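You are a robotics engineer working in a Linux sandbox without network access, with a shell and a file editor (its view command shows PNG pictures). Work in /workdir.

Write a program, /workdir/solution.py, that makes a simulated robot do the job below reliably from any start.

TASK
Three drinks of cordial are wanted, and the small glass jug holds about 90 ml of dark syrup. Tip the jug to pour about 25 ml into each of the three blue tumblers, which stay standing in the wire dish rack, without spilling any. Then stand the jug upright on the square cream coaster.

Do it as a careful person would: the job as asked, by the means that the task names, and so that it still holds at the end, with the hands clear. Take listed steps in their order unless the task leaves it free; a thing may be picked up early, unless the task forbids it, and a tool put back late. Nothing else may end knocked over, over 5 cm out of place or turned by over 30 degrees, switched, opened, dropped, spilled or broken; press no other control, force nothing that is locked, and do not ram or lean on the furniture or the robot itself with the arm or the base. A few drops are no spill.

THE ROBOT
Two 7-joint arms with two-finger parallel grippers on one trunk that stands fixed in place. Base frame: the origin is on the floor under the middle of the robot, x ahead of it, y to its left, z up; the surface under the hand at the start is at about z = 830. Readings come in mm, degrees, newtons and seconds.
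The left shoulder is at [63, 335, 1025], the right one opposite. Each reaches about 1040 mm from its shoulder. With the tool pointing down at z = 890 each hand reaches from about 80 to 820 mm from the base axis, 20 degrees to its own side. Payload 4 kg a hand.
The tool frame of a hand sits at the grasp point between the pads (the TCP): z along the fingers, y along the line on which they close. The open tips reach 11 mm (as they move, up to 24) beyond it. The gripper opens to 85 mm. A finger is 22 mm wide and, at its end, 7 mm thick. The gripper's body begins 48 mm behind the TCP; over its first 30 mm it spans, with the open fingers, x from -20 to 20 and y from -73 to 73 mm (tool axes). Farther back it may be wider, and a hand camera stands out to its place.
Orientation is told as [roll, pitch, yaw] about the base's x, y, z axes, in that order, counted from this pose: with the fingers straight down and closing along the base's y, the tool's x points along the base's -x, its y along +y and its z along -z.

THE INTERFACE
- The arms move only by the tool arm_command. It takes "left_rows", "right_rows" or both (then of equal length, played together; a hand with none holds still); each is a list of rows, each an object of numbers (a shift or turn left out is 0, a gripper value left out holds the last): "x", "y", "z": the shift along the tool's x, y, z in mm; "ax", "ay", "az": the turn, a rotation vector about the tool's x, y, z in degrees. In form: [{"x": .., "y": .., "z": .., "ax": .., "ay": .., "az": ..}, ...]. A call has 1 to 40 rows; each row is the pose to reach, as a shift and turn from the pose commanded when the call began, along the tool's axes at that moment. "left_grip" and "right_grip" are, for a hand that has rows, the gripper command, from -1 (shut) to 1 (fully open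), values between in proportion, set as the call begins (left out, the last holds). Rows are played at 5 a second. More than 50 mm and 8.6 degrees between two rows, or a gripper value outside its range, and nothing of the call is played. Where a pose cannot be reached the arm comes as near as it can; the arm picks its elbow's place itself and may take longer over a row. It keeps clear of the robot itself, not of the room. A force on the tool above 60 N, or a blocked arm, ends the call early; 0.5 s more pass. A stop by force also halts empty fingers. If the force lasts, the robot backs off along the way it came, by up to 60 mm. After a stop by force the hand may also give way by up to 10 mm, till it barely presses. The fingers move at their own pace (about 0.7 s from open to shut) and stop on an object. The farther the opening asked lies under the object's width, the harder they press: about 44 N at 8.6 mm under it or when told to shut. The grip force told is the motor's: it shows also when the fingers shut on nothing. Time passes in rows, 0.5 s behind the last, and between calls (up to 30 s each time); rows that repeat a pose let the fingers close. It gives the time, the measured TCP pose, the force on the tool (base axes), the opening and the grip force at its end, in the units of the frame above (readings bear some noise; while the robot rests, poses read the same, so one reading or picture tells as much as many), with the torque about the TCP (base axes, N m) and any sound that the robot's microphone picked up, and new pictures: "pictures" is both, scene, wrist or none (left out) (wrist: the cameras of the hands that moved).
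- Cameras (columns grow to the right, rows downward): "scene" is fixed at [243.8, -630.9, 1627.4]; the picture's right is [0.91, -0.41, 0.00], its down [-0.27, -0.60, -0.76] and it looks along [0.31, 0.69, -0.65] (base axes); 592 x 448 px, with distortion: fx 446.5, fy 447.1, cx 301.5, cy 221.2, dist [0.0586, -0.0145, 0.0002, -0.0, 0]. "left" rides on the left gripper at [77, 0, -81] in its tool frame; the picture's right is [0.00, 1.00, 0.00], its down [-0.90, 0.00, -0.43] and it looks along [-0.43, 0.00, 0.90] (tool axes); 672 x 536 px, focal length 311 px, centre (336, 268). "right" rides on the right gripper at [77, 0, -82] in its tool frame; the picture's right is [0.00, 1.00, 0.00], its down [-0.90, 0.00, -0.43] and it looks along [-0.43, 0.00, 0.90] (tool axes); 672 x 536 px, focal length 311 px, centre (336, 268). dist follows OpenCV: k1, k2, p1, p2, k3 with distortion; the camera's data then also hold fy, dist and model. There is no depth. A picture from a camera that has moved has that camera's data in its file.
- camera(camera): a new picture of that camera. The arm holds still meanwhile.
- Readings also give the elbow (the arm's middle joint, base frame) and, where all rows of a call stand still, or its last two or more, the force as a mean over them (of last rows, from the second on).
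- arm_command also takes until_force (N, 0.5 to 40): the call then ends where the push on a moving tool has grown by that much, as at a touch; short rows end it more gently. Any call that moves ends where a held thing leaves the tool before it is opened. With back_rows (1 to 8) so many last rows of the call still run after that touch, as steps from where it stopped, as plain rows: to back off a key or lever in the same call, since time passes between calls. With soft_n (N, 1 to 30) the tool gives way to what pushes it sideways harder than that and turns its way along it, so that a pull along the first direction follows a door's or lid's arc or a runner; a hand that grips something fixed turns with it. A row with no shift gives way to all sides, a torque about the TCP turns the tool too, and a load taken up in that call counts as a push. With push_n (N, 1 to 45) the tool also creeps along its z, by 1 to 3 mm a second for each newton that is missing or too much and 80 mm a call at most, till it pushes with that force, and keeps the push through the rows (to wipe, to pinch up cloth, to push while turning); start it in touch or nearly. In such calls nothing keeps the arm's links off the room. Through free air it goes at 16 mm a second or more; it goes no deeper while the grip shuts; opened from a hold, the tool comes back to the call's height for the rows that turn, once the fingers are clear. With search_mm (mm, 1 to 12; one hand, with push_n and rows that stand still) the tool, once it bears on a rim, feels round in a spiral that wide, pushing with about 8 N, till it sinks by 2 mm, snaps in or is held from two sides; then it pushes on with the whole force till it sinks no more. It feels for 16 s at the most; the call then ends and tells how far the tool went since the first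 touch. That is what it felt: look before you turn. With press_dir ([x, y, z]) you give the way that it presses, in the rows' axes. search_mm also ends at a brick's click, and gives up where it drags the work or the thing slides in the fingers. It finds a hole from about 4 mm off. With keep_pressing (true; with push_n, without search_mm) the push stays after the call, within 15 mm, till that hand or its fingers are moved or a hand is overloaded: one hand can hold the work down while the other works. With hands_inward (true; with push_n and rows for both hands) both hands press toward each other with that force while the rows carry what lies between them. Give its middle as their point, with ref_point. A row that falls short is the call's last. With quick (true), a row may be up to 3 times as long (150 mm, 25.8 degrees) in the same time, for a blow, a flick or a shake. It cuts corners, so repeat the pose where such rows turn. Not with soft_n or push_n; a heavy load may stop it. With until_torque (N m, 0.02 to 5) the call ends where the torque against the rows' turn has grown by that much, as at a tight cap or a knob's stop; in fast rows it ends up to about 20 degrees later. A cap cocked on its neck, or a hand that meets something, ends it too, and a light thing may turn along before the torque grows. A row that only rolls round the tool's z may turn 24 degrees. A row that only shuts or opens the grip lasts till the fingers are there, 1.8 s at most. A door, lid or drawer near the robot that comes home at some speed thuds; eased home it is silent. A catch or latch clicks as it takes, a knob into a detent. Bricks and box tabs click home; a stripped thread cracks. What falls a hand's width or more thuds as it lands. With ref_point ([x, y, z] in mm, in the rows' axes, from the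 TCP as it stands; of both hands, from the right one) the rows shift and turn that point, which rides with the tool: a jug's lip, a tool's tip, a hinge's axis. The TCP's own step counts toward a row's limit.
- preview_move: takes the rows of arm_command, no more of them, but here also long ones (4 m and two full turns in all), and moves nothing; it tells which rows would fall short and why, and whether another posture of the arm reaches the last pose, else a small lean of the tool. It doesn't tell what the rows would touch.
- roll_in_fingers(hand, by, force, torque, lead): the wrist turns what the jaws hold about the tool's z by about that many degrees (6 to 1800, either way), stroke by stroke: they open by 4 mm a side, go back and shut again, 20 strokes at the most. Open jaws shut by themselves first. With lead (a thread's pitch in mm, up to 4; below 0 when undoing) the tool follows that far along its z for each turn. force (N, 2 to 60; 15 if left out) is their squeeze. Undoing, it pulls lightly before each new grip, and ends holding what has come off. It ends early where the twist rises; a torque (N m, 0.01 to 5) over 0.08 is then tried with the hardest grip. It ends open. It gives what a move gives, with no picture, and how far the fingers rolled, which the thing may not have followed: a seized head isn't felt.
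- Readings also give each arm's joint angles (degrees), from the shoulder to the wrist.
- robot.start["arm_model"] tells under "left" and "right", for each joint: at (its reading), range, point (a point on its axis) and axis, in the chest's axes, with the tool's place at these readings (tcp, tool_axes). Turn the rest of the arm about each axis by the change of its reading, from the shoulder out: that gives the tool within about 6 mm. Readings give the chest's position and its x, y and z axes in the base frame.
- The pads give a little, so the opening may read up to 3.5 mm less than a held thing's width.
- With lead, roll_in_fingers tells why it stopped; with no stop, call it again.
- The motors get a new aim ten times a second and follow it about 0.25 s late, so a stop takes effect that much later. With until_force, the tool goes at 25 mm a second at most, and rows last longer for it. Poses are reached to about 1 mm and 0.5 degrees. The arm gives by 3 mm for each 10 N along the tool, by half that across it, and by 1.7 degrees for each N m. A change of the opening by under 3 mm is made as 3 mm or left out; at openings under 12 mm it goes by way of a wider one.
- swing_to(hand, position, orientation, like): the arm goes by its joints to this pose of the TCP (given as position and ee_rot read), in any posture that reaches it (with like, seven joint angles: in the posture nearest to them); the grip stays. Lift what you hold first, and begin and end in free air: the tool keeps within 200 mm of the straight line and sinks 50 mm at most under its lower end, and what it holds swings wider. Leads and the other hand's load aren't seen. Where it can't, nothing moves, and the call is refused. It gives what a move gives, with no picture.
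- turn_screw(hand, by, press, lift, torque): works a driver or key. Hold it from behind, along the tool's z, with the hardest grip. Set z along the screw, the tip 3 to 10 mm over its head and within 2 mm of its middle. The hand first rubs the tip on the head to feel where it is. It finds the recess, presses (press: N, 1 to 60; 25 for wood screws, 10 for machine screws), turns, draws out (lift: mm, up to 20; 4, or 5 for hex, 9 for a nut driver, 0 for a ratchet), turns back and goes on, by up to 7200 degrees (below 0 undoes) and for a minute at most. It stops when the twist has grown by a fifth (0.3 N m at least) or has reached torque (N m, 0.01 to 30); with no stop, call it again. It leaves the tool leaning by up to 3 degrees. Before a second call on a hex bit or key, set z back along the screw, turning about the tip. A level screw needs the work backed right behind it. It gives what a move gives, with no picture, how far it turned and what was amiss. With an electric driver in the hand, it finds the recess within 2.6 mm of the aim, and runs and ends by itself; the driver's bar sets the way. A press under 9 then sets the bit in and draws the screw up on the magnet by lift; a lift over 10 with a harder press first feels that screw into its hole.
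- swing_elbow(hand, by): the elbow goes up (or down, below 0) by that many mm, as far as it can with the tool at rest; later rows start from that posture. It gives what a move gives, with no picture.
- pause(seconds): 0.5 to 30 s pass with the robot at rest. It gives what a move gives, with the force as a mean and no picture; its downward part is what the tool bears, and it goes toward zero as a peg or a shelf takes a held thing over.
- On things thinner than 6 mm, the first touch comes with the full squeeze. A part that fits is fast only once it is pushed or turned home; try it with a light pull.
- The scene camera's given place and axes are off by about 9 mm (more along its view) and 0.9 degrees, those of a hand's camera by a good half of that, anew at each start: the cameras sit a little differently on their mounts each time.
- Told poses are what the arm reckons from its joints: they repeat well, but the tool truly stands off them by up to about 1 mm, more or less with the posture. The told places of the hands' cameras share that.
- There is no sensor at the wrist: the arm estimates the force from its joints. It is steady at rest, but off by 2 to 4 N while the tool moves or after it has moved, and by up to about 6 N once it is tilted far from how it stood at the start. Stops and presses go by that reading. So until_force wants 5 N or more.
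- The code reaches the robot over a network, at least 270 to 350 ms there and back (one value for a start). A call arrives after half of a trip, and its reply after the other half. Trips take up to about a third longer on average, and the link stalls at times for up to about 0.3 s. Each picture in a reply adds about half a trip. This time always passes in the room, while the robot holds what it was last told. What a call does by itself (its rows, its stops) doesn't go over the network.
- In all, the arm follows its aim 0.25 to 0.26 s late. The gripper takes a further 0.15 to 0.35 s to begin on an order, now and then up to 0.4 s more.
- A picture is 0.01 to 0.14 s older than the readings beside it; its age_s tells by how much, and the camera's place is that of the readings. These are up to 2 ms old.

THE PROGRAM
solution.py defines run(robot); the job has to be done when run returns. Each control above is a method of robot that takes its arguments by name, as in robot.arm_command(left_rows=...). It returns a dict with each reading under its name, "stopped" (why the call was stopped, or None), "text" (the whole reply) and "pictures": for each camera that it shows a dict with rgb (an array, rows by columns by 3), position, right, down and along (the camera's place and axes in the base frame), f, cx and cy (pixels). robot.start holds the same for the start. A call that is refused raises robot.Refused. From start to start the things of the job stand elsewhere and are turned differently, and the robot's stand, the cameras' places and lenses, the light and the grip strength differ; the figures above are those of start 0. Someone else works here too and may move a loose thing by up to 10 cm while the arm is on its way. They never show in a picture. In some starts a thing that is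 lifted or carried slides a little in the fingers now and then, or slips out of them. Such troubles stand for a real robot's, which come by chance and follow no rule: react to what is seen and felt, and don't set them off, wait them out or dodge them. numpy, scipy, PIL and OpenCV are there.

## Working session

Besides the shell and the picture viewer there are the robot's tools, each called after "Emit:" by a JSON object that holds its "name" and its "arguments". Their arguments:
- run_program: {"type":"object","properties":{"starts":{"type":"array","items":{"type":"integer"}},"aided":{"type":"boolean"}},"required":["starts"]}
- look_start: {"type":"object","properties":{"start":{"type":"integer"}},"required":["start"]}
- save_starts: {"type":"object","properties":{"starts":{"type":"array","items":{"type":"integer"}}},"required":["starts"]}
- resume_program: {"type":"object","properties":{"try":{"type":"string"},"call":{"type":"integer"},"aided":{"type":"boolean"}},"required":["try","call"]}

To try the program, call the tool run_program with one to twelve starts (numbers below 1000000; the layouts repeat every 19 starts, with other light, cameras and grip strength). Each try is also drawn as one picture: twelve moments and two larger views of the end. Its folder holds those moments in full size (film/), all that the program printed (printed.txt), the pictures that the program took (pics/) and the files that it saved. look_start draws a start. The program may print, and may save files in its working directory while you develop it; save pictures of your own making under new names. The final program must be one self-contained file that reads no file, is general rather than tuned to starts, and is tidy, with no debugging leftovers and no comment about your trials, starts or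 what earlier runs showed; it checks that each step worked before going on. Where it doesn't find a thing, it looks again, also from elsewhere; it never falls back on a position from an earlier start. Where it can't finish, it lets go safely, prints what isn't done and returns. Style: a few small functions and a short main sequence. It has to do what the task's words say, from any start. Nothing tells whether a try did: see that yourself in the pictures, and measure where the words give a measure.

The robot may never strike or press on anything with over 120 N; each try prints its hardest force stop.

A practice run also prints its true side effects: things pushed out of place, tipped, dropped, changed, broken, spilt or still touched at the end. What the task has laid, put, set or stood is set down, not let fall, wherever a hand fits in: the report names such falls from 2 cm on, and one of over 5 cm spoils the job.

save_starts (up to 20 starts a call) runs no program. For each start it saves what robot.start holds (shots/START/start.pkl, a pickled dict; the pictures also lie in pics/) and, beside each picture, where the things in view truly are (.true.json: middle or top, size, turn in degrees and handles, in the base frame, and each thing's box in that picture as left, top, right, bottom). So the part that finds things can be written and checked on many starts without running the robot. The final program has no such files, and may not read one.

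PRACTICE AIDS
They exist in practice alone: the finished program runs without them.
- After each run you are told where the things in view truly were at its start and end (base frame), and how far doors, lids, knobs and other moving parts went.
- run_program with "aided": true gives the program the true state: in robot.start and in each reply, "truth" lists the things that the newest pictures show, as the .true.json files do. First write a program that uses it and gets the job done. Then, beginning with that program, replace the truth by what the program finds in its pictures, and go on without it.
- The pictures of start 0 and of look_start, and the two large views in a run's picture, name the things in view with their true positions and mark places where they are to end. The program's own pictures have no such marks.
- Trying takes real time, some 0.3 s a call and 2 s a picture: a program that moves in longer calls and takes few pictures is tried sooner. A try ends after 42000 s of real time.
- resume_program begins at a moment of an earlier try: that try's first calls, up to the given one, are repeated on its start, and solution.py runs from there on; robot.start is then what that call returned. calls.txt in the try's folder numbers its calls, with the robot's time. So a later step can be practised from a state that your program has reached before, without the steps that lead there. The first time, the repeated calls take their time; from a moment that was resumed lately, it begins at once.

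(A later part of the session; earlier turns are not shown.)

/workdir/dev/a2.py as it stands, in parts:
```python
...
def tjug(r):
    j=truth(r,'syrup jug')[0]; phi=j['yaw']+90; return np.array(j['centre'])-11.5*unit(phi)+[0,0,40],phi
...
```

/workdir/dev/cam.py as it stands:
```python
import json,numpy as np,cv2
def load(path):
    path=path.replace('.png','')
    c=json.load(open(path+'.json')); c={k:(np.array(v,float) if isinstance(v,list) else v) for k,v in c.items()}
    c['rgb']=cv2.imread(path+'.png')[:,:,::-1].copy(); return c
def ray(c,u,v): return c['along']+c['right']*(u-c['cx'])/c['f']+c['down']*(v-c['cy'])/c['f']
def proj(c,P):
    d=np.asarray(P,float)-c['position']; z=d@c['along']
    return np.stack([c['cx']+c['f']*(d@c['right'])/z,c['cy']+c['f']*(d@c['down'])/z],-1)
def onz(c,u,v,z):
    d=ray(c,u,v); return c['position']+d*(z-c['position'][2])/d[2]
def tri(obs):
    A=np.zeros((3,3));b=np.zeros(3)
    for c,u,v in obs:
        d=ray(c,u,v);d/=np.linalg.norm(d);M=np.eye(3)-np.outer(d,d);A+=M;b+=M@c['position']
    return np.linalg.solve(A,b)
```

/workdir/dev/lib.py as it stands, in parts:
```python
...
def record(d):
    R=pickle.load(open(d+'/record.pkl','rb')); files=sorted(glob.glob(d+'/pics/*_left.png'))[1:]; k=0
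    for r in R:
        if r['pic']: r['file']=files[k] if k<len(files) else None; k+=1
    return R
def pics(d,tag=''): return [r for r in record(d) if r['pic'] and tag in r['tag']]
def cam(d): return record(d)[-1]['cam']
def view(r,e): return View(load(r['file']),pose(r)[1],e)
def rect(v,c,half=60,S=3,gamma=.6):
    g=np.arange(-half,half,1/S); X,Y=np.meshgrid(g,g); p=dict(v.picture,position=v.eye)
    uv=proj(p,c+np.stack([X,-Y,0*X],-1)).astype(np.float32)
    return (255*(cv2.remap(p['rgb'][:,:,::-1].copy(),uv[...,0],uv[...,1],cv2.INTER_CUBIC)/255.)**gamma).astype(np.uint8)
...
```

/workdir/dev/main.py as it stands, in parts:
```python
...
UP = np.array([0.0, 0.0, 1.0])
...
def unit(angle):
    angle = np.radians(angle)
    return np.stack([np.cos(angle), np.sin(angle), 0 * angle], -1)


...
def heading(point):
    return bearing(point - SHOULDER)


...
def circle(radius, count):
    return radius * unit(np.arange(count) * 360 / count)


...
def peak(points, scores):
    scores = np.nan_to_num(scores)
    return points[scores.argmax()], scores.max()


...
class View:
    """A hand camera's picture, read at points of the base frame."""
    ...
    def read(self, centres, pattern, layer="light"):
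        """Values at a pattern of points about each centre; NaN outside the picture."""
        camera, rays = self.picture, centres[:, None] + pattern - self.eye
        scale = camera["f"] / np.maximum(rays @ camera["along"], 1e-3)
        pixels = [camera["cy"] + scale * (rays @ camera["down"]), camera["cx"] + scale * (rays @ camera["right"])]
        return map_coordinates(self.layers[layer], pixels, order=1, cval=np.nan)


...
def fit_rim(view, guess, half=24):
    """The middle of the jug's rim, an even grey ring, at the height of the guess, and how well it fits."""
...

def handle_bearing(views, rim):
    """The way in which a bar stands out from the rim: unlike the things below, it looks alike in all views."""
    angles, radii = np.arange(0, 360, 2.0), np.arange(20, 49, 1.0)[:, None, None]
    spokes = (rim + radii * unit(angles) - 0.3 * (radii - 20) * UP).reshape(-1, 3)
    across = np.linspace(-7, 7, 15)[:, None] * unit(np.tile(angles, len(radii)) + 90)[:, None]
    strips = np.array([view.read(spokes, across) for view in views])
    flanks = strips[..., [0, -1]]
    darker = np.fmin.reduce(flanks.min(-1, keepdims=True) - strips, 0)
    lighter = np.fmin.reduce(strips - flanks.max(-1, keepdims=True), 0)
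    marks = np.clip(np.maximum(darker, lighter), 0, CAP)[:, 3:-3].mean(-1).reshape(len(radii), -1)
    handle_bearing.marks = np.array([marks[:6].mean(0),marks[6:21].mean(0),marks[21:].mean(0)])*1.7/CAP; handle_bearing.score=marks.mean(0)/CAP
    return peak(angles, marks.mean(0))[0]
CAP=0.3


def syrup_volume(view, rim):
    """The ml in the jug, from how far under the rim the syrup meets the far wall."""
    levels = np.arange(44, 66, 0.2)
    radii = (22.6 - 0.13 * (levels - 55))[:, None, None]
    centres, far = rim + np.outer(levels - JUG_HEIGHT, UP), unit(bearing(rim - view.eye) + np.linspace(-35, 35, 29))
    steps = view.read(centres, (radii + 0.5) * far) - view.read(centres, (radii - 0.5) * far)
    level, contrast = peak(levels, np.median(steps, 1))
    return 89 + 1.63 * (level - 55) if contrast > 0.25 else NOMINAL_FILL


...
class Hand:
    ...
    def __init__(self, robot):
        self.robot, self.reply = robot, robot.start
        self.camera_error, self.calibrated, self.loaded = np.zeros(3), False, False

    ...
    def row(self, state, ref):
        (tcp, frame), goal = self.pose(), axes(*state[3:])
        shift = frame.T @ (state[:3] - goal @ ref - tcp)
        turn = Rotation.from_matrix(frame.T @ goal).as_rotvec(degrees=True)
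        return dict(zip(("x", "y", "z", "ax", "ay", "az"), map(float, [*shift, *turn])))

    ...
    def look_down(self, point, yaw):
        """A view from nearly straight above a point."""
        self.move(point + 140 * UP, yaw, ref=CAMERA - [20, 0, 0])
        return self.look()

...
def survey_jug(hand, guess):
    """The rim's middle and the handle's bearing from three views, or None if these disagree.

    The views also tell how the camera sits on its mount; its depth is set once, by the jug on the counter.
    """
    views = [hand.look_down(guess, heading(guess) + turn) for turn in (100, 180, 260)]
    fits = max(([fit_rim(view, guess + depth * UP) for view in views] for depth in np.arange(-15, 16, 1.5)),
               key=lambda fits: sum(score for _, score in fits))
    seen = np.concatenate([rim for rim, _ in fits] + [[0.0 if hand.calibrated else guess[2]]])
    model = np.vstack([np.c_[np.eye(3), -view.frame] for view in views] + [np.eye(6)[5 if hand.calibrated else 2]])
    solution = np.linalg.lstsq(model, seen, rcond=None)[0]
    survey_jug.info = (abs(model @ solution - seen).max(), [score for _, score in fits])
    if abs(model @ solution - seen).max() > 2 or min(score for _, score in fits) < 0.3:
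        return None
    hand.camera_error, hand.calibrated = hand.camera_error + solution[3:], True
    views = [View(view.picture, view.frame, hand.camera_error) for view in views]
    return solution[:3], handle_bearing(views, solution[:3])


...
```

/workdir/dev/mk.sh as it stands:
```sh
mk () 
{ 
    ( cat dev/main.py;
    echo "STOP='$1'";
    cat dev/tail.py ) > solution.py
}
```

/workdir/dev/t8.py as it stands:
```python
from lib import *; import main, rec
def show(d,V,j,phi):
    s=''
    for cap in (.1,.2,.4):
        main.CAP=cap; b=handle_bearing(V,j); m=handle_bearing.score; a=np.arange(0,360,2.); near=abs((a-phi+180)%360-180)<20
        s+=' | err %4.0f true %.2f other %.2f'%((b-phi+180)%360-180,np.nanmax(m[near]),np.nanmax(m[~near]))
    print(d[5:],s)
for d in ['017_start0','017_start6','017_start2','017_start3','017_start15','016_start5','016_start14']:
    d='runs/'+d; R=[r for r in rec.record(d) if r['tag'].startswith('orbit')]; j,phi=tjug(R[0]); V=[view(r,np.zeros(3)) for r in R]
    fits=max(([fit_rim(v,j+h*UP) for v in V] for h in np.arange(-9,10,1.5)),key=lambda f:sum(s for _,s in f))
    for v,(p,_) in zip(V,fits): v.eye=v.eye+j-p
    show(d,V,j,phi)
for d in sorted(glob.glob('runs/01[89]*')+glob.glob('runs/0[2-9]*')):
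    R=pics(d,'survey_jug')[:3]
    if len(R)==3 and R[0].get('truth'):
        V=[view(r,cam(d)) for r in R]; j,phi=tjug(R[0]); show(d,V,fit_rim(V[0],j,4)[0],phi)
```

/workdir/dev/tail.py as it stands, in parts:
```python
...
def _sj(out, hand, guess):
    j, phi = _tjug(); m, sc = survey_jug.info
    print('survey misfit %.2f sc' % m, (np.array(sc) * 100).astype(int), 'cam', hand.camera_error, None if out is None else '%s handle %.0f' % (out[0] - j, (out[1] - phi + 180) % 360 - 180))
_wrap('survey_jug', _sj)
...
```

```bash
cd /workdir; cat > dev/t9.py <<'E'
from lib import *; import rec
rows=[]
def strip(v,j,phi):
    S=7; r,t=np.meshgrid(np.arange(14,58,1/S),np.arange(-10,10,1/S)); P=j+r[...,None]*unit(phi)+t[...,None]*unit(phi+90)-0.3*np.maximum(r-20,0)[...,None]*UP
    uv=proj(dict(v.picture,position=v.eye),P).astype(np.float32); im=cv2.remap(v.picture['rgb'][:,:,::-1].copy(),uv[...,0],uv[...,1],cv2.INTER_CUBIC)
    for x in (20,30,40,50): im[:6,(x-14)*S]=(0,0,255)
    return im
out=[]
for d in ['016_start5','016_start14','017_start6','017_start2']:
    d='runs/'+d; R=[r for r in rec.record(d) if r['tag'].startswith('orbit')]; j,phi=tjug(R[0]); V=[view(r,np.zeros(3)) for r in R]
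    fits=max(([fit_rim(v,j+h*UP) for v in V] for h in np.arange(-9,10,1.5)),key=lambda f:sum(s for _,s in f))
    for v,(p,_) in zip(V,fits): v.eye=v.eye+j-p
    out.append(np.vstack([strip(v,j,phi) for v in V]))
for d in sorted(glob.glob('runs/018*')):
    R=pics(d,'survey_jug')[:3]; V=[view(r,cam(d)) for r in R]; j,phi=tjug(R[0]); j=fit_rim(V[0],j,4)[0]
    out.append(np.vstack([strip(v,j,phi) for v in V]))
ch=[]
for d in ['017_start0','017_start6','017_start15']:
    r=[r for r in rec.record('runs/'+d) if r['tag']=='check'][0]; v=view(r,np.zeros(3)); j,phi=tjug(r); p=max((fit_rim(v,j+h*UP) for h in range(-8,9,2)),key=lambda f:f[1])[0]; ch.append(strip(v,p,phi))
out.append(np.vstack(ch))
cv2.imwrite('pics/a.png',np.vstack([np.hstack(out[:4]),np.hstack(out[4:])]))
E
python dev/t9.py
```

```text
(no output)
```

View /workdir/pics/a.png

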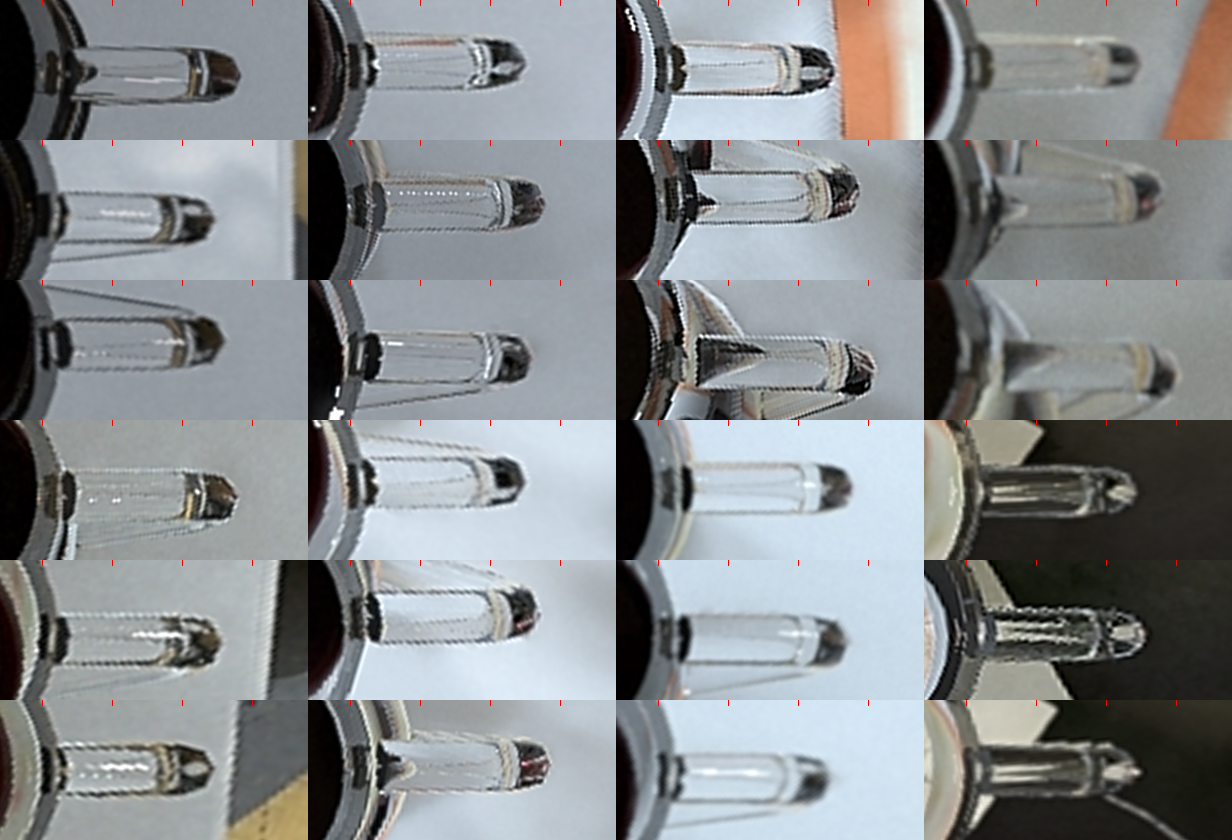

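```bash
cd /workdir; python - <<'E'
s=open('dev/main.py').read()
a=s.index('def handle_bearing'); b=s.index('def syrup_volume')
s=s[:a]+'''def handle_bearing(views, rim):
    """The way in which the handle's root, bar and tip stand out from their flanks in all views."""
    angles, scores = np.arange(0, 360, 2.0), []
    across = np.linspace(-7, 7, 15)[:, None] * unit(angles + 90)[:, None]
    for radii, depth in PARTS:
        strips = np.mean([[view.read(rim + r * unit(angles) - depth * UP, across) for view in views] for r in radii], 0)
        middle, flanks = strips[..., 5:10].mean(-1), strips[..., [0, -1]]
        contrast = np.maximum(flanks.min(-1) - middle, LIGHT*(middle - flanks.max(-1)))
        scores.append(np.clip(np.fmin.reduce(contrast), 0, CAP))
    handle_bearing.marks = np.array(scores)*1.7/CAP; handle_bearing.score=sum(scores)/CAP
    return peak(angles, sum(scores))[0]
CAP=0.5; LIGHT=1; PARTS=(((20.5,21.5,22.5,23.5), 1), ((45,46,47,48,49), 14))


'''+s[b:]
open('dev/main.py','w').write(s)
s=open('dev/t8.py').read()
s=s.replace("for cap in (.1,.2,.4):\n        main.CAP=cap;","for parts in ([((20.5,21.5,22.5,23.5), 1)],[((45,46,47,48,49), 14)],[((44,45,46,47,48), 12)],[((20.5,21.5,22.5,23.5), 1),((44,45,46,47,48), 13)]):\n        main.PARTS=parts; main.CAP=1.;")
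open('dev/t8.py','w').write(s)
E
python dev/t8.py
```

```text
017_start0  | err    7 true 0.24 other 0.17 | err    1 true 0.03 other 0.01 | err  -15 true 0.05 other 0.02 | err    3 true 0.24 other 0.17
017_start6  | err   -6 true 0.34 other 0.13 | err    2 true 0.33 other 0.05 | err    2 true 0.19 other 0.05 | err   -6 true 0.34 other 0.13
017_start2  | err    1 true 0.32 other 0.10 | err    1 true 0.17 other 0.03 | err    1 true 0.15 other 0.02 | err    1 true 0.50 other 0.10
017_start3  | err    0 true 0.32 other 0.11 | err    2 true 0.26 other 0.02 | err    2 true 0.16 other 0.02 | err    0 true 0.42 other 0.11
017_start15  | err    8 true 0.83 other 0.17 | err   10 true 0.03 other 0.01 | err   10 true 0.03 other 0.01 | err    8 true 0.83 other 0.17
016_start5  | err    2 true 0.09 other 0.07 | err    2 true 0.49 other 0.00 | err    2 true 0.45 other 0.00 | err    2 true 0.60 other 0.07
016_start14  | err    0 true 0.52 other 0.13 | err    0 true 0.40 other 0.11 | err    0 true 0.41 other 0.11 | err    0 true 1.03 other 0.16
018_start18  | err   -1 true 0.44 other 0.12 | err   -1 true 0.24 other 0.03 | err   -1 true 0.27 other 0.04 | err   -1 true 0.81 other 0.12
018_start3  | err   -8 true 0.20 other 0.10 | err   -2 true 0.57 other 0.13 | err   -2 true 0.61 other 0.18 | err   -2 true 0.81 other 0.15
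018_start8  | err    4 true 0.46 other 0.12 | err    0 true 0.38 other 0.23 | err    2 true 0.41 other 0.22 | err    0 true 0.91 other 0.23
```

```bash
cd /workdir; python - <<'E'
s=open('dev/main.py').read()
a=s.index('def handle_bearing'); b=s.index('def syrup_volume')
s=s[:a]+'''def handle_bearing(views, rim):
    """The way in which the handle's root and tip stand out from their flanks in all views, or None."""
    angles, scores = np.arange(0, 360, 2.0), 0
    across = np.linspace(-7, 7, 15)[:, None] * unit(angles + 90)[:, None]
    for radius, depth in ((22, 1), (46, 13)):
        strips = np.mean([[view.read(rim + (radius + step) * unit(angles) - depth * UP, across) for view in views]
                          for step in (-1.5, -0.5, 0.5, 1.5)], 0)
        middle, flanks = strips[..., 5:10].mean(-1), strips[..., [0, -1]]
        contrast = np.maximum(flanks.min(-1) - middle, middle - flanks.max(-1))
        scores = scores + np.clip(np.fmin.reduce(contrast), 0, 0.6)
    angle, score = peak(angles, scores)
    _, rival = peak(angles, scores * (abs((angles - angle + 180) % 360 - 180) > 25))
    handle_bearing.info = score, rival
    return angle if score > 1.4 * rival + 0.05 else None


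'''+s[b:]
s=s.replace("""    views = [hand.look_down(guess, heading(guess) + turn) for turn in (100, 180, 260)]
""","""    hand.surveys += 1
    views = [hand.look_down(guess, heading(guess) + turn + 35 * (hand.surveys % 3)) for turn in (65, 145, 225)]
""")
s=s.replace("self.camera_error, self.calibrated, self.loaded = np.zeros(3), False, False","self.camera_error, self.calibrated, self.surveys, self.loaded = np.zeros(3), False, 0, False")
s=s.replace("""    views = [View(view.picture, view.frame, hand.camera_error) for view in views]
    return solution[:3], handle_bearing(views, solution[:3])
""","""    handle = handle_bearing([View(view.picture, view.frame, hand.camera_error) for view in views], solution[:3])
    return None if handle is None else (solution[:3], handle)
""")
open('dev/main.py','w').write(s)
s=open('dev/tail.py').read()
s=s.replace("'%s handle %.0f' % (out[0] - j, (out[1] - phi + 180) % 360 - 180))","'%s handle %.0f' % (out[0] - j, (out[1] - phi + 180) % 360 - 180), '%.2f/%.2f' % getattr(handle_bearing, 'info', (0, 0)))")
open('dev/tail.py','w').write(s)
E
. dev/mk.sh; mk none
```

```text
(no output)
```

Emit:
{"name": "run_program", "arguments": {"starts": [27,23,32,21], "aided": true}}

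```text
start 27: the program ran to its end; ended at 128 s after 46 calls; force stops 0; side effects: none; picture: runs/019_start27/film.png
truly, at the start (base frame, mm): syrup jug middle [353.0, 87.0, 870.0], turned 176.0 degrees; plastic tumbler middle [758.0, 70.0, 913.0], turned 0.0 degrees; plastic tumbler middle [758.0, -10.0, 913.0], turned 0.0 degrees; plastic tumbler middle [758.0, -90.0, 913.0], turned 0.0 degrees; pulp coaster middle [581.0, 340.0, 837.0], turned 145.0 degrees; induction hob power button middle [355.0, 165.0, 838.0], slid to -0.0 (shut 0.0, open 2.0); induction hob right up button middle [355.0, 255.0, 838.0], slid to -0.0 (shut 0.0, open 2.0); induction hob right down button middle [355.0, 295.0, 838.0], slid to -0.0 (shut 0.0, open 2.0); induction hob right zone button middle [355.0, 345.0, 838.0], slid to -0.0 (shut 0.0, open 2.0); skimmer middle [748.0, -120.0, 1369.0], turned -90.0 degrees; dish cloth middle [504.0, -52.0, 831.0], its own corners [[395.0, 87.0, 831.0], [391.0, -180.0, 831.0], [605.0, -187.0, 831.0], [609.0, 80.0, 832.0]], 100% lying open; wooden spatula middle [752.0, -229.0, 1331.0], turned -90.0 degrees; chopstick pot middle [668.0, -30.0, 903.0], turned 0.0 degrees
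truly, at the end (base frame, mm): syrup jug middle [586.0, 351.0, 878.0], turned -18.0 degrees; plastic tumbler middle [758.0, 70.0, 913.0], turned 0.0 degrees; plastic tumbler middle [758.0, -10.0, 913.0], turned 0.0 degrees; plastic tumbler middle [758.0, -90.0, 913.0], turned 0.0 degrees; pulp coaster middle [582.0, 340.0, 837.0], turned 146.0 degrees; induction hob right zone button middle [355.0, 345.0, 838.0], slid to -0.0 (shut 0.0, open 2.0); induction hob right down button middle [355.0, 295.0, 838.0], slid to -0.0 (shut 0.0, open 2.0); induction hob right up button middle [355.0, 255.0, 838.0], slid to -0.0 (shut 0.0, open 2.0); induction hob power button middle [355.0, 165.0, 838.0], slid to -0.0 (shut 0.0, open 2.0); kitchen tap middle [750.0, -522.0, 986.0], turned to -0.0 degrees (shut 0.0, open 28.0); sealed food box middle [832.0, -550.0, 1240.0], turned 0.0 degrees; sealed food box middle [832.0, -550.0, 1300.0], turned 0.0 degrees
truly, parts that move: induction hob power button slides from 0 (shut) to 2 (open) mm: -0 at the start, -0 to -0 on the way, -0 at the end; induction hob right up button slides from 0 (shut) to 2 (open) mm: -0 at the start, -0 to -0 on the way, -0 at the end; induction hob right down button slides from 0 (shut) to 2 (open) mm: -0 at the start, -0 to -0 on the way, -0 at the end; induction hob right zone button slides from 0 (shut) to 2 (open) mm: -0 at the start, -0 to -0 on the way, -0 at the end; kitchen tap turns from 0 (shut) to 28 (open) degrees: -0 at the start, -0 to -0 on the way, -0 at the end; chopstick drawer slides from 0 (shut) to 351 (open) mm: 0 at the start, 0 to 0 on the way, 0 at the end; induction hob left up button slides from 0 (shut) to 2 (open) mm: -0 at the start, -0 to -0 on the way, -0 at the end;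 induction hob left down button slides from 0 (shut) to 2 (open) mm: -0 at the start, -0 to -0 on the way, -0 at the end
survey misfit 0.49 sc [56 63 55] cam [2.8 0.1 1.5] [ 1.   2.3 -0. ] handle 0 0.86/0.16
volume 90.6 hover [1.  1.9] 0.45
tumblers [3. 1.] [ 3. -1.] [ 3. -4.]

start 23: the program ran to its end; ended at 124 s after 46 calls; force stops 0; side effects: none; picture: runs/019_start23/film.png
truly, at the start (base frame, mm): syrup jug middle [301.0, -190.0, 870.0], turned 18.0 degrees; plastic tumbler middle [758.0, 20.0, 913.0], turned 0.0 degrees; plastic tumbler middle [758.0, -60.0, 913.0], turned 0.0 degrees; plastic tumbler middle [758.0, -140.0, 913.0], turned 0.0 degrees; pulp coaster middle [565.0, 293.0, 837.0], turned -127.0 degrees; induction hob power button middle [355.0, 115.0, 838.0], slid to -0.0 (shut 0.0, open 2.0); induction hob right up button middle [355.0, 205.0, 838.0], slid to -0.0 (shut 0.0, open 2.0); induction hob right down button middle [355.0, 245.0, 838.0], slid to -0.0 (shut 0.0, open 2.0); induction hob right zone button middle [355.0, 295.0, 838.0], slid to -0.0 (shut 0.0, open 2.0); dish cloth middle [504.0, -102.0, 831.0], its own corners [[395.0, 37.0, 831.0], [391.0, -230.0, 831.0], [605.0, -237.0, 831.0], [609.0, 30.0, 832.0]], 100% lying open; skimmer middle [748.0, -170.0, 1369.0], turned -90.0 degrees; wooden spatula middle [752.0, -279.0, 1331.0], turned -90.0 degrees
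truly, at the end (base frame, mm): syrup jug middle [570.0, 302.0, 878.0], turned -25.0 degrees; plastic tumbler middle [758.0, 20.0, 913.0], turned 0.0 degrees; plastic tumbler middle [758.0, -60.0, 913.0], turned 0.0 degrees; plastic tumbler middle [758.0, -140.0, 913.0], turned 0.0 degrees; pulp coaster middle [565.0, 293.0, 837.0], turned -127.0 degrees; induction hob right zone button middle [355.0, 295.0, 838.0], slid to -0.0 (shut 0.0, open 2.0); induction hob right down button middle [355.0, 245.0, 838.0], slid to -0.0 (shut 0.0, open 2.0); induction hob left up button middle [355.0, 475.0, 838.0], slid to -0.0 (shut 0.0, open 2.0); induction hob right up button middle [355.0, 205.0, 838.0], slid to -0.0 (shut 0.0, open 2.0); induction hob left down button middle [355.0, 515.0, 838.0], slid to -0.0 (shut 0.0, open 2.0); induction hob left zone button middle [355.0, 565.0, 838.0], slid to -0.0 (shut 0.0, open 2.0); induction hob power button middle [355.0, 115.0, 838.0], slid to -0.0 (shut 0.0, open 2.0); kitchen tap middle [750.0, -572.0, 986.0], turned to -0.0 degrees (shut 0.0, open 28.0); wooden spatula middle [752.0, -279.0, 1331.0], turned -90.0 degrees
truly, parts that move: induction hob power button slides from 0 (shut) to 2 (open) mm: -0 at the start, -0 to -0 on the way, -0 at the end; induction hob right up button slides from 0 (shut) to 2 (open) mm: -0 at the start, -0 to -0 on the way, -0 at the end; induction hob right down button slides from 0 (shut) to 2 (open) mm: -0 at the start, -0 to -0 on the way, -0 at the end; induction hob right zone button slides from 0 (shut) to 2 (open) mm: -0 at the start, -0 to -0 on the way, -0 at the end; kitchen tap turns from 0 (shut) to 28 (open) degrees: -0 at the start, -0 to -0 on the way, -0 at the end; chopstick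 drawer slides from 0 (shut) to 351 (open) mm: 0 at the start, 0 to 0 on the way, 0 at the end; bowl drawer slides from 0 (shut) to 351 (open) mm: 0 at the start, 0 to 0 on the way, 0 at the end; kettle lid turns from 0 (shut) to 82 (open) degrees: -0 at the start, -0 to -0 on the way, -0 at the end
survey misfit 0.14 sc [47 51 55] cam [ -2.5   3.8 -10.5] [ 1.7 -0.1  0. ] handle 0 0.72/0.13
volume 89.7 hover [ 1.7 -0.5] 0.41
tumblers [3. 2.] [3. 1.] [1. 0.]

start 32: the program ran to its end; ended at 167 s after 70 calls; force stops 0; side effects: none; picture: runs/019_start32/film.png
truly, at the start (base frame, mm): syrup jug middle [300.0, -244.0, 870.0], turned -167.0 degrees; plastic tumbler middle [758.0, -30.0, 913.0], turned 0.0 degrees; plastic tumbler middle [758.0, -110.0, 913.0], turned 0.0 degrees; plastic tumbler middle [758.0, -190.0, 913.0], turned 0.0 degrees; pulp coaster middle [634.0, 192.0, 837.0], turned -122.0 degrees; induction hob right up button middle [355.0, 155.0, 838.0], slid to -0.0 (shut 0.0, open 2.0); induction hob power button middle [355.0, 65.0, 838.0], slid to -0.0 (shut 0.0, open 2.0); induction hob right down button middle [355.0, 195.0, 838.0], slid to -0.0 (shut 0.0, open 2.0); induction hob right zone button middle [355.0, 245.0, 838.0], slid to -0.0 (shut 0.0, open 2.0); dish cloth middle [504.0, -152.0, 831.0], its own corners [[395.0, -13.0, 831.0], [391.0, -280.0, 831.0], [605.0, -287.0, 831.0], [609.0, -20.0, 832.0]], 100% lying open; skimmer middle [748.0, -220.0, 1369.0], turned -90.0 degrees; chopstick pot middle [668.0, -130.0, 903.0], turned 0.0 degrees
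truly, at the end (base frame, mm): syrup jug middle [300.0, -244.0, 870.0], turned -167.0 degrees; plastic tumbler middle [758.0, -30.0, 913.0], turned 0.0 degrees; plastic tumbler middle [758.0, -110.0, 913.0], turned 0.0 degrees; plastic tumbler middle [758.0, -190.0, 913.0], turned 0.0 degrees; pulp coaster middle [634.0, 192.0, 837.0], turned -122.0 degrees; dish cloth middle [504.0, -152.0, 831.0], its own corners [[395.0, -13.0, 831.0], [391.0, -280.0, 831.0], [605.0, -287.0, 831.0], [609.0, -20.0, 832.0]], 100% lying open; chopstick drawer middle [441.0, -110.0, 710.0], slid to 0.0 (shut 0.0, open 351.0); wooden spatula middle [752.0, -329.0, 1331.0], turned -90.0 degrees; chopstick pot middle [668.0, -130.0, 903.0], turned 0.0 degrees; sealed food box middle [832.0, -650.0, 1240.0], turned 0.0 degrees; sealed food box middle [832.0, -650.0, 1300.0], turned 0.0 degrees
truly, parts that move: induction hob right up button slides from 0 (shut) to 2 (open) mm: -0 at the start, -0 to -0 on the way, -0 at the end; induction hob power button slides from 0 (shut) to 2 (open) mm: -0 at the start, -0 to -0 on the way, -0 at the end; induction hob right down button slides from 0 (shut) to 2 (open) mm: -0 at the start, -0 to -0 on the way, -0 at the end; induction hob right zone button slides from 0 (shut) to 2 (open) mm: -0 at the start, -0 to -0 on the way, -0 at the end; kitchen tap turns from 0 (shut) to 28 (open) degrees: -0 at the start, -0 to -0 on the way, -0 at the end; chopstick drawer slides from 0 (shut) to 351 (open) mm: 0 at the start, 0 to 0 on the way, 0 at the end
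survey misfit 0.04 sc [54 55 59] cam [-2.6 -3.2 -9. ] [-0.3  1.1 -0. ] handle 1 0.90/0.15
Setback: the jug has moved
survey misfit 0.16 sc [51 56 56] cam [-2.6 -3.2 -9. ] [-0.3  1.2 -0. ] handle 1 0.48/0.14
Setback: the jug has moved
survey misfit 0.06 sc [54 50 57] cam [-2.5 -3.3 -9. ] [-0.3  1.1 -0. ] handle -1 0.81/0.10
Setback: the jug has moved
survey misfit 0.12 sc [54 54 59] cam [-2.3 -3.3 -9. ] [-0.4  1.  -0. ] handle 1 0.87/0.23
Setback: the jug has moved
survey misfit 0.08 sc [51 55 56] cam [-2.6 -3.5 -9. ] [-0.3  1.2 -0. ] handle 1 0.48/0.15
Setback: the jug has moved
survey misfit 0.11 sc [54 51 56] cam [-2.6 -3.3 -9. ] [-0.4  0.9 -0. ] handle -1 0.84/0.17
Setback: the jug has moved
Not done: 3 drinks are still to pour, and the jug is not on the coaster.

start 21: the program ran to its end; ended at 127 s after 46 calls; force stops 0; side effects: none; picture: runs/019_start21/film.png
truly, at the start (base frame, mm): syrup jug middle [335.0, -131.0, 870.0], turned -107.0 degrees; plastic tumbler middle [758.0, -30.0, 913.0], turned 0.0 degrees; plastic tumbler middle [758.0, -110.0, 913.0], turned 0.0 degrees; plastic tumbler middle [758.0, -190.0, 913.0], turned 0.0 degrees; pulp coaster middle [622.0, 98.0, 837.0], turned 66.0 degrees; induction hob power button middle [355.0, 65.0, 838.0], slid to -0.0 (shut 0.0, open 2.0); induction hob right up button middle [355.0, 155.0, 838.0], slid to -0.0 (shut 0.0, open 2.0); induction hob right down button middle [355.0, 195.0, 838.0], slid to -0.0 (shut 0.0, open 2.0); induction hob right zone button middle [355.0, 245.0, 838.0], slid to -0.0 (shut 0.0, open 2.0); skimmer middle [748.0, -220.0, 1369.0], turned -90.0 degrees; dish cloth middle [504.0, -152.0, 831.0], its own corners [[395.0, -13.0, 831.0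], [391.0, -280.0, 831.0], [605.0, -287.0, 831.0], [609.0, -20.0, 832.0]], 100% lying open
truly, at the end (base frame, mm): syrup jug middle [626.0, 109.0, 878.0], turned -26.0 degrees; plastic tumbler middle [758.0, -30.0, 913.0], turned 0.0 degrees; plastic tumbler middle [758.0, -110.0, 913.0], turned 0.0 degrees; plastic tumbler middle [758.0, -190.0, 913.0], turned 0.0 degrees; pulp coaster middle [622.0, 98.0, 837.0], turned 66.0 degrees; induction hob right up button middle [355.0, 155.0, 838.0], slid to -0.0 (shut 0.0, open 2.0); induction hob right down button middle [355.0, 195.0, 838.0], slid to -0.0 (shut 0.0, open 2.0); induction hob power button middle [355.0, 65.0, 838.0], slid to -0.0 (shut 0.0, open 2.0); chopstick pot middle [668.0, -130.0, 903.0], turned 0.0 degrees; dish cloth middle [504.0, -152.0, 831.0], its own corners [[395.0, -13.0, 831.0], [391.0, -280.0, 831.0], [605.0, -287.0, 831.0], [609.0, -20.0, 832.0]], 100% lying open; wooden spatula middle [752.0, -329.0, 1331.0], turned -90.0 degrees; kitchen tap middle [750.0, -622.0, 986.0], turned to -0.0 degrees (shut 0.0, open 28.0); dish rack middle [718.0, -150.0, 892.0], turned -90.0 degrees
truly, parts that move: induction hob power button slides from 0 (shut) to 2 (open) mm: -0 at the start, -0 to -0 on the way, -0 at the end; induction hob right up button slides from 0 (shut) to 2 (open) mm: -0 at the start, -0 to -0 on the way, -0 at the end; induction hob right down button slides from 0 (shut) to 2 (open) mm: -0 at the start, -0 to -0 on the way, -0 at the end; induction hob right zone button slides from 0 (shut) to 2 (open) mm: -0 at the start, -0 to -0 on the way, -0 at the end; kitchen tap turns from 0 (shut) to 28 (open) degrees: -0 at the start, -0 to -0 on the way, -0 at the end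; chopstick drawer slides from 0 (shut) to 351 (open) mm: 0 at the start, 0 to 0 on the way, 0 at the end; bowl drawer slides from 0 (shut) to 351 (open) mm: 0 at the start, 0 to 0 on the way, 0 at the end; kettle lid turns from 0 (shut) to 82 (open) degrees: -0 at the start, -0 to -0 on the way, -0 at the end
survey misfit 0.21 sc [52 62 58] cam [-0.3  0.5 -1.5] [-0.6  0.3 -0. ] handle -1 0.58/0.15
volume 91.6 hover [-1.   0.5] 0.38
tumblers [2. 1.] [1. 1.] [0. 1.]
```

```bash
cd /workdir; cat > dev/t10.py <<'E'
from lib import *
ims=[]
for d in sys.argv[1:]:
    r=[r for r in pics(d) if r['tag']=='take_jug'][0]; v=view(r,r['cam']); j,phi=tjug(r)
    print(d,' '.join('%d:%s %.2f'%(h,(lambda p:(v.eye+(p-v.eye)*(j-v.eye)[2]/(p-v.eye)[2]-j)[:2])(p),s) for h in (-3,0,3) for p,s in [fit_rim(v,j+h*UP,6)]))
    im=rect(v,j,40,5); p,_=fit_rim(v,j,6)
    for q in np.vstack([circle(19.3,36),circle(22.3,36)])+p-j: cv2.circle(im,(int((q[0]+40)*5),int((-q[1]+40)*5)),1,(0,255,0),-1)
    ims.append(im)
cv2.imwrite('pics/a.png',np.hstack(ims))
E
python dev/t10.py runs/019_start{32,27,23,21}; python dev/lib.py runs/019_start21 | cut -c1-150
```

```text
runs/019_start32 -3:[0.4 7.3] 0.35 0:[ 1.  -4.6] 0.40 3:[ 0.4 -4.6] 0.44
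runs/019_start27 -3:[1.  1.3] 0.46 0:[1.  1.8] 0.45 3:[0.8 3. ] 0.38
runs/019_start23 -3:[1.9 0. ] 0.45 0:[ 1.8 -0.4] 0.41 3:[ 0.9 -0.2] 0.33
runs/019_start21 -3:[-0.5  0.7] 0.43 0:[-1.   0.4] 0.39 3:[-1.9  1.4] 0.30
runs/019_start21
make_room                                  2.6 [ 361  108 1198] q4  68 q7  143 F [-1  1  0] op 85.2  
make_room                                  4.5 [ 400  100 1150] q4  72 q7  125 F [-1 -2  1] op 85.2  
take_jug/survey_jug                        8.0 [359 -90 969] q4  78 q7   84 F [0 1 1] op 85.2  
take_jug/survey_jug*                       8.0 [359 -90 969] q4  78 q7   84 F [0 1 1] op 85.2 jug [ 44.6 -17.2  99.4] tilt 0/0.1 
take_jug/survey_jug                       12.0 [288 -75 969] q4  90 q7    6 F [0 0 0] op 85.2  
take_jug/survey_jug*                      12.0 [288 -75 969] q4  90 q7    6 F [0 0 0] op 85.2 jug [ 71.7 -14.8  99.3] tilt 0/0.2 
take_jug/survey_jug                       15.7 [ 261 -144  968] q4  79 q7  -72 F [-1  0  2] op 85.2  
take_jug/survey_jug*                      15.7 [ 261 -144  968] q4  79 q7  -72 F [-1  0  2] op 85.2 jug [73.4 12.  98.5] tilt 0/0.2 
take_jug                                  24.8 [ 323 -127  940] q4  78 q7  127 F [-1 -2  2] op 85.2  
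take_jug*                                 24.8 [ 323 -127  940] q4  78 q7  127 F [-1 -2  2] op 85.2 jug [-12.8  -0.3  70. ] tilt 0/0.1 
take_jug                                  29.2 [ 323 -128  871] q4  83 q7  125 F [-1  0  3] op 85.2  
take_jug                                  31.9 [ 323 -128  872] q4  83 q7  125 F [-1 -1  3] op 55.7  
take_jug                                  35.1 [ 324 -127 1009] q4  70 q7  129 F [-1 -1 -2] op 55.7  
take_jug                                  36.9 [ 324 -120 1046] q4  66 q7  130 F [-1  0 -2] op 55.7  
pour_drinks/survey_tumblers               38.5 [ 324 -120 1045] q4  66 q7  129 F [ 0 -1 -2] op 55.7  
pour_drinks/survey_tumblers               41.3 [ 480  -68 1044] q4  51 q7  138 F [-1  0 -1] op 55.7  
pour_drinks/survey_tumblers               45.0 [ 714  -68 1098] q4  49 q7  145 F [-1 -2 -3] op 55.7  
pour_drinks/survey_tumblers*              45.0 [ 714  -68 1098] q4  49 q7  145 F [-1 -2 -3] op 55.7 jug [-12.3   1.    2.2] tilt 38/37.7 
pour_drinks/pour_drink                    48.5 [ 790  -32 1050] q4  46 q7  143 F [-1 -2 -1] op 55.7  
pour_drinks/pour_drink*                   48.5 [ 790  -32 1050] q4  46 q7  143 F [-1 -2 -1] op 55.7 jug [-12.8   0.9   1.2] tilt 41/40.9 
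pour_drinks/pour_drink                    57.8 [ 793  -33 1046] q4  66 q7  121 F [-1  0 -1] op 55.7  
pour_drinks/pour_drink                    60.7 [ 792  -33 1046] q4  65 q7  122 F [ 1  0 -1] op 55.7  
pour_drinks/pour_drink                    63.2 [ 791 -117 1046] q4  53 q7  128 F [ 0  0 -2] op 55.7  
pour_drinks/pour_drink*                   63.2 [ 791 -117 1046] q4  53 q7  128 F [ 0  0 -2] op 55.7 jug [-12.7   1.8   2. ] tilt 53/53.3 
pour_drinks/pour_drink                    72.6 [ 791 -116 1050] q4  68 q7   96 F [ 0 -2 -2] op 55.7  
pour_drinks/pour_drink                    75.4 [ 791 -116 1049] q4  66 q7  101 F [-1 -1 -1] op 55.7  
pour_drinks/pour_drink                    77.8 [ 789 -199 1049] q4  52 q7  110 F [ 0 -1 -3] op 55.7  
pour_drinks/pour_drink*                   77.8 [ 789 -199 1049] q4  52 q7  110 F [ 0 -1 -3] op 55.7 jug [-12.8   2.2   2.1] tilt 64/64.5 
pour_drinks/pour_drink                    87.2 [ 787 -198 1062] q4  64 q7   65 F [ 1 -2 -1] op 55.7  
pour_drinks/pour_drink                    90.1 [ 788 -198 1060] q4  64 q7   66 F [ 0 -3 -2] op 55.7  
pour_drinks                               93.0 [ 618 -198 1070] q4  53 q7  131 F [ 0 -1  0] op 55.7  
pour_drinks                               95.7 [ 480 -119 1045] q4  36 q7  144 F [0 0 0] op 55.7  
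stand_jug                                 99.5 [ 480  101 1030] q4  78 q7   88 F [ 0 -2  0] op 55.7  
stand_jug                                101.9 [ 642  138 1007] q4  45 q7  100 F [-1  0  0] op 55.7  
stand_jug*                               101.9 [ 642  138 1007] q4  45 q7  100 F [-1  0  0] op 55.7 jug [-12.4   1.5   2.1] tilt 1/0.3 
stand_jug                                104.2 [ 620   98 1008] q4  48 q7   96 F [ 0  0 -1] op 55.7  
stand_jug                                109.2 [621  97 903] q4  61 q7   96 F [-1  1  1] op 55.7  
stand_jug*                               109.2 [621  97 903] q4  61 q7   96 F [-1  1  1] op 55.7 jug [-12.1   0.7   1.7] tilt 0/0.4 
stand_jug/set_down                       112.9 [620  98 880] q4  63 q7   96 F [-1  0  3] op 55.7  stopped in row 11 (left hand): the force on the tool
stand_jug/set_down                       115.0 [620  98 880] q4  62 q7   96 F [-1  0  3] op 85.2  
stand_jug/set_down                       117.8 [621  98 988] q4  51 q7   96 F [-1  0  1] op 85.2  
stand_jug                                119.5 [649 148 976] q4  49 q7  101 F [-1 -1  2] op 85.2  
stand_jug*                               119.5 [649 148 976] q4  49 q7  101 F [-1 -1  2] op 85.2 jug [44.9  0.6 98.4] tilt 0/0.1 
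let_go                                   122.1 [648 147 977] q4  49 q7  101 F [-1 -1  2] op 85.2  
let_go                                   123.8 [ 649  148 1000] q4  45 q7  101 F [-1 -1  0] op 85.2  
let_go                                   126.4 [ 479  147 1045] q4  81 q7   94 F [-1  0  2] op 85.2  
```

View /workdir/pics/a.png

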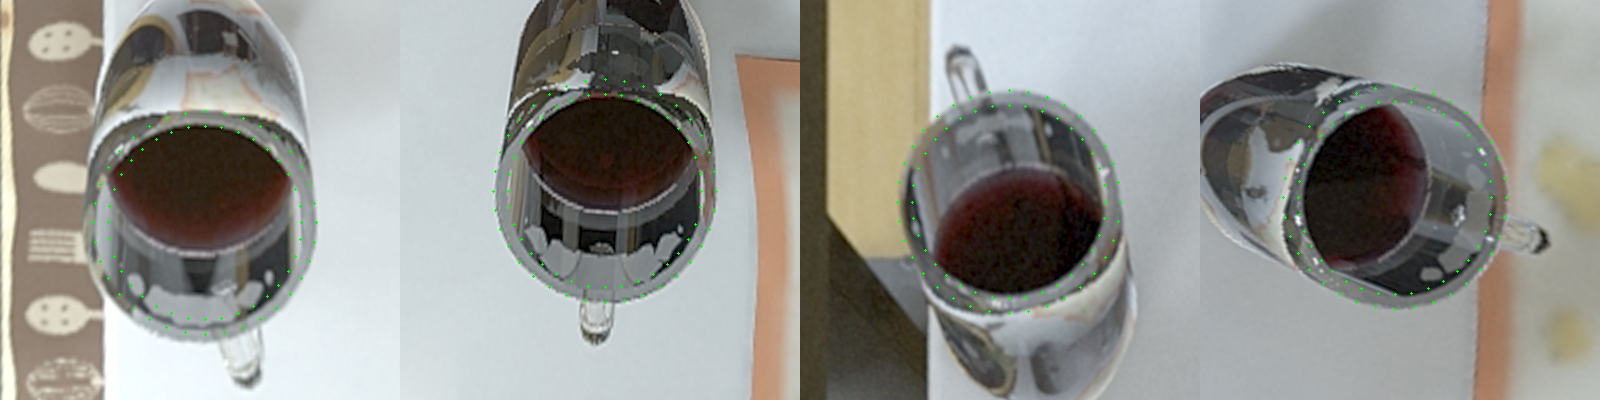

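```bash
cd /workdir; cat > dev/t11.py <<'E'
from lib import *
ims=[]; H=np.arange(-16,13,2)
print(' '*22,H)
for d in sys.argv[1:]:
    R=pics(d,'survey_jug')[:3]+[r for r in pics(d) if r['tag']=='take_jug'][:1]; j,phi=tjug(R[0]); row=[]
    for r in R:
        v=view(r,np.zeros(3)); ray=(j-v.eye)/(j-v.eye)[2]; F=[fit_rim(v,j+h*ray,14) for h in H]; sc=np.array([f[1] for f in F])
        print('%-22s'%d[5:],(sc*100).astype(int),H[sc.argmax()])
        p=F[sc.argmax()][0]; im=rect(v,p,30,7)
        for q in np.vstack([circle(19.3,24),circle(22.3,24)]): cv2.circle(im,(int((q[0]+30)*7),int((-q[1]+30)*7)),1,(0,255,0),-1)
        row.append(im)
    ims.append(np.hstack(row))
cv2.imwrite('pics/a.png',np.vstack(ims[:3]))
E
python dev/t11.py runs/019_start{32,23,21,27} runs/018_start{18,8}
```

```text
                       [-16 -14 -12 -10  -8  -6  -4  -2   0   2   4   6   8  10  12]
019_start32            [34 36 43 52 53 47 40 50 54 42 28 37 36 30 25] 0
019_start32            [38 38 45 53 54 46 36 51 50 38 33 31 30 29 24] -8
019_start32            [37 35 45 56 58 48 46 54 51 39 34 33 32 32 29] -8
019_start32            [37 37 41 36 40 43 46 45 34 33 33 31 27 31 29] -4
019_start23            [45 39 42 49 49 38 36 33 32 30 30 26 23 29 29] -10
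019_start23            [49 38 44 52 44 33 30 33 33 31 30 28 26 22 32] -10
019_start23            [52 49 52 54 42 36 32 32 32 29 26 23 23 23 21] -10
019_start23            [38 43 44 39 34 30 34 33 28 29 31 31 28 26 28] -12
019_start21            [38 38 42 46 46 43 40 49 49 37 36 31 34 30 26] 0
019_start21            [37 36 45 54 53 45 51 61 53 32 33 31 30 29 24] -2
019_start21            [38 39 42 49 53 48 46 59 55 36 30 31 32 29 27] -2
019_start21            [36 38 33 33 37 38 44 39 32 28 29 30 28 24 26] -4
019_start27            [35 37 43 42 39 40 42 41 46 57 54 43 35 35 36] 2
019_start27            [43 40 44 44 39 48 42 53 62 62 56 36 30 34 32] 2
019_start27            [41 40 42 41 35 44 47 42 53 56 48 38 35 33 33] 2
019_start27            [36 34 39 39 44 37 33 43 48 43 38 33 32 30 29] 0
018_start18            [46 42 47 56 50 33 33 35 34 31 26 23 22 31 27] -10
018_start18            [45 38 48 56 51 36 33 29 29 28 26 22 23 23 28] -10
018_start18            [43 42 55 60 49 31 32 34 33 30 27 25 19 35 31] -10
018_start18            [40 49 55 48 34 29 30 35 32 27 27 28 27 26 24] -12
018_start8             [47 44 40 35 35 33 43 50 52 48 42 48 44 31 27] 0
018_start8             [40 34 32 43 37 42 45 46 44 40 45 52 48 36 34] 6
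018_start8             [41 40 38 44 37 42 47 46 42 44 54 53 39 35 37] 4
018_start8             [32 30 29 32 34 35 35 36 29 33 43 49 41 30 33] 6
```

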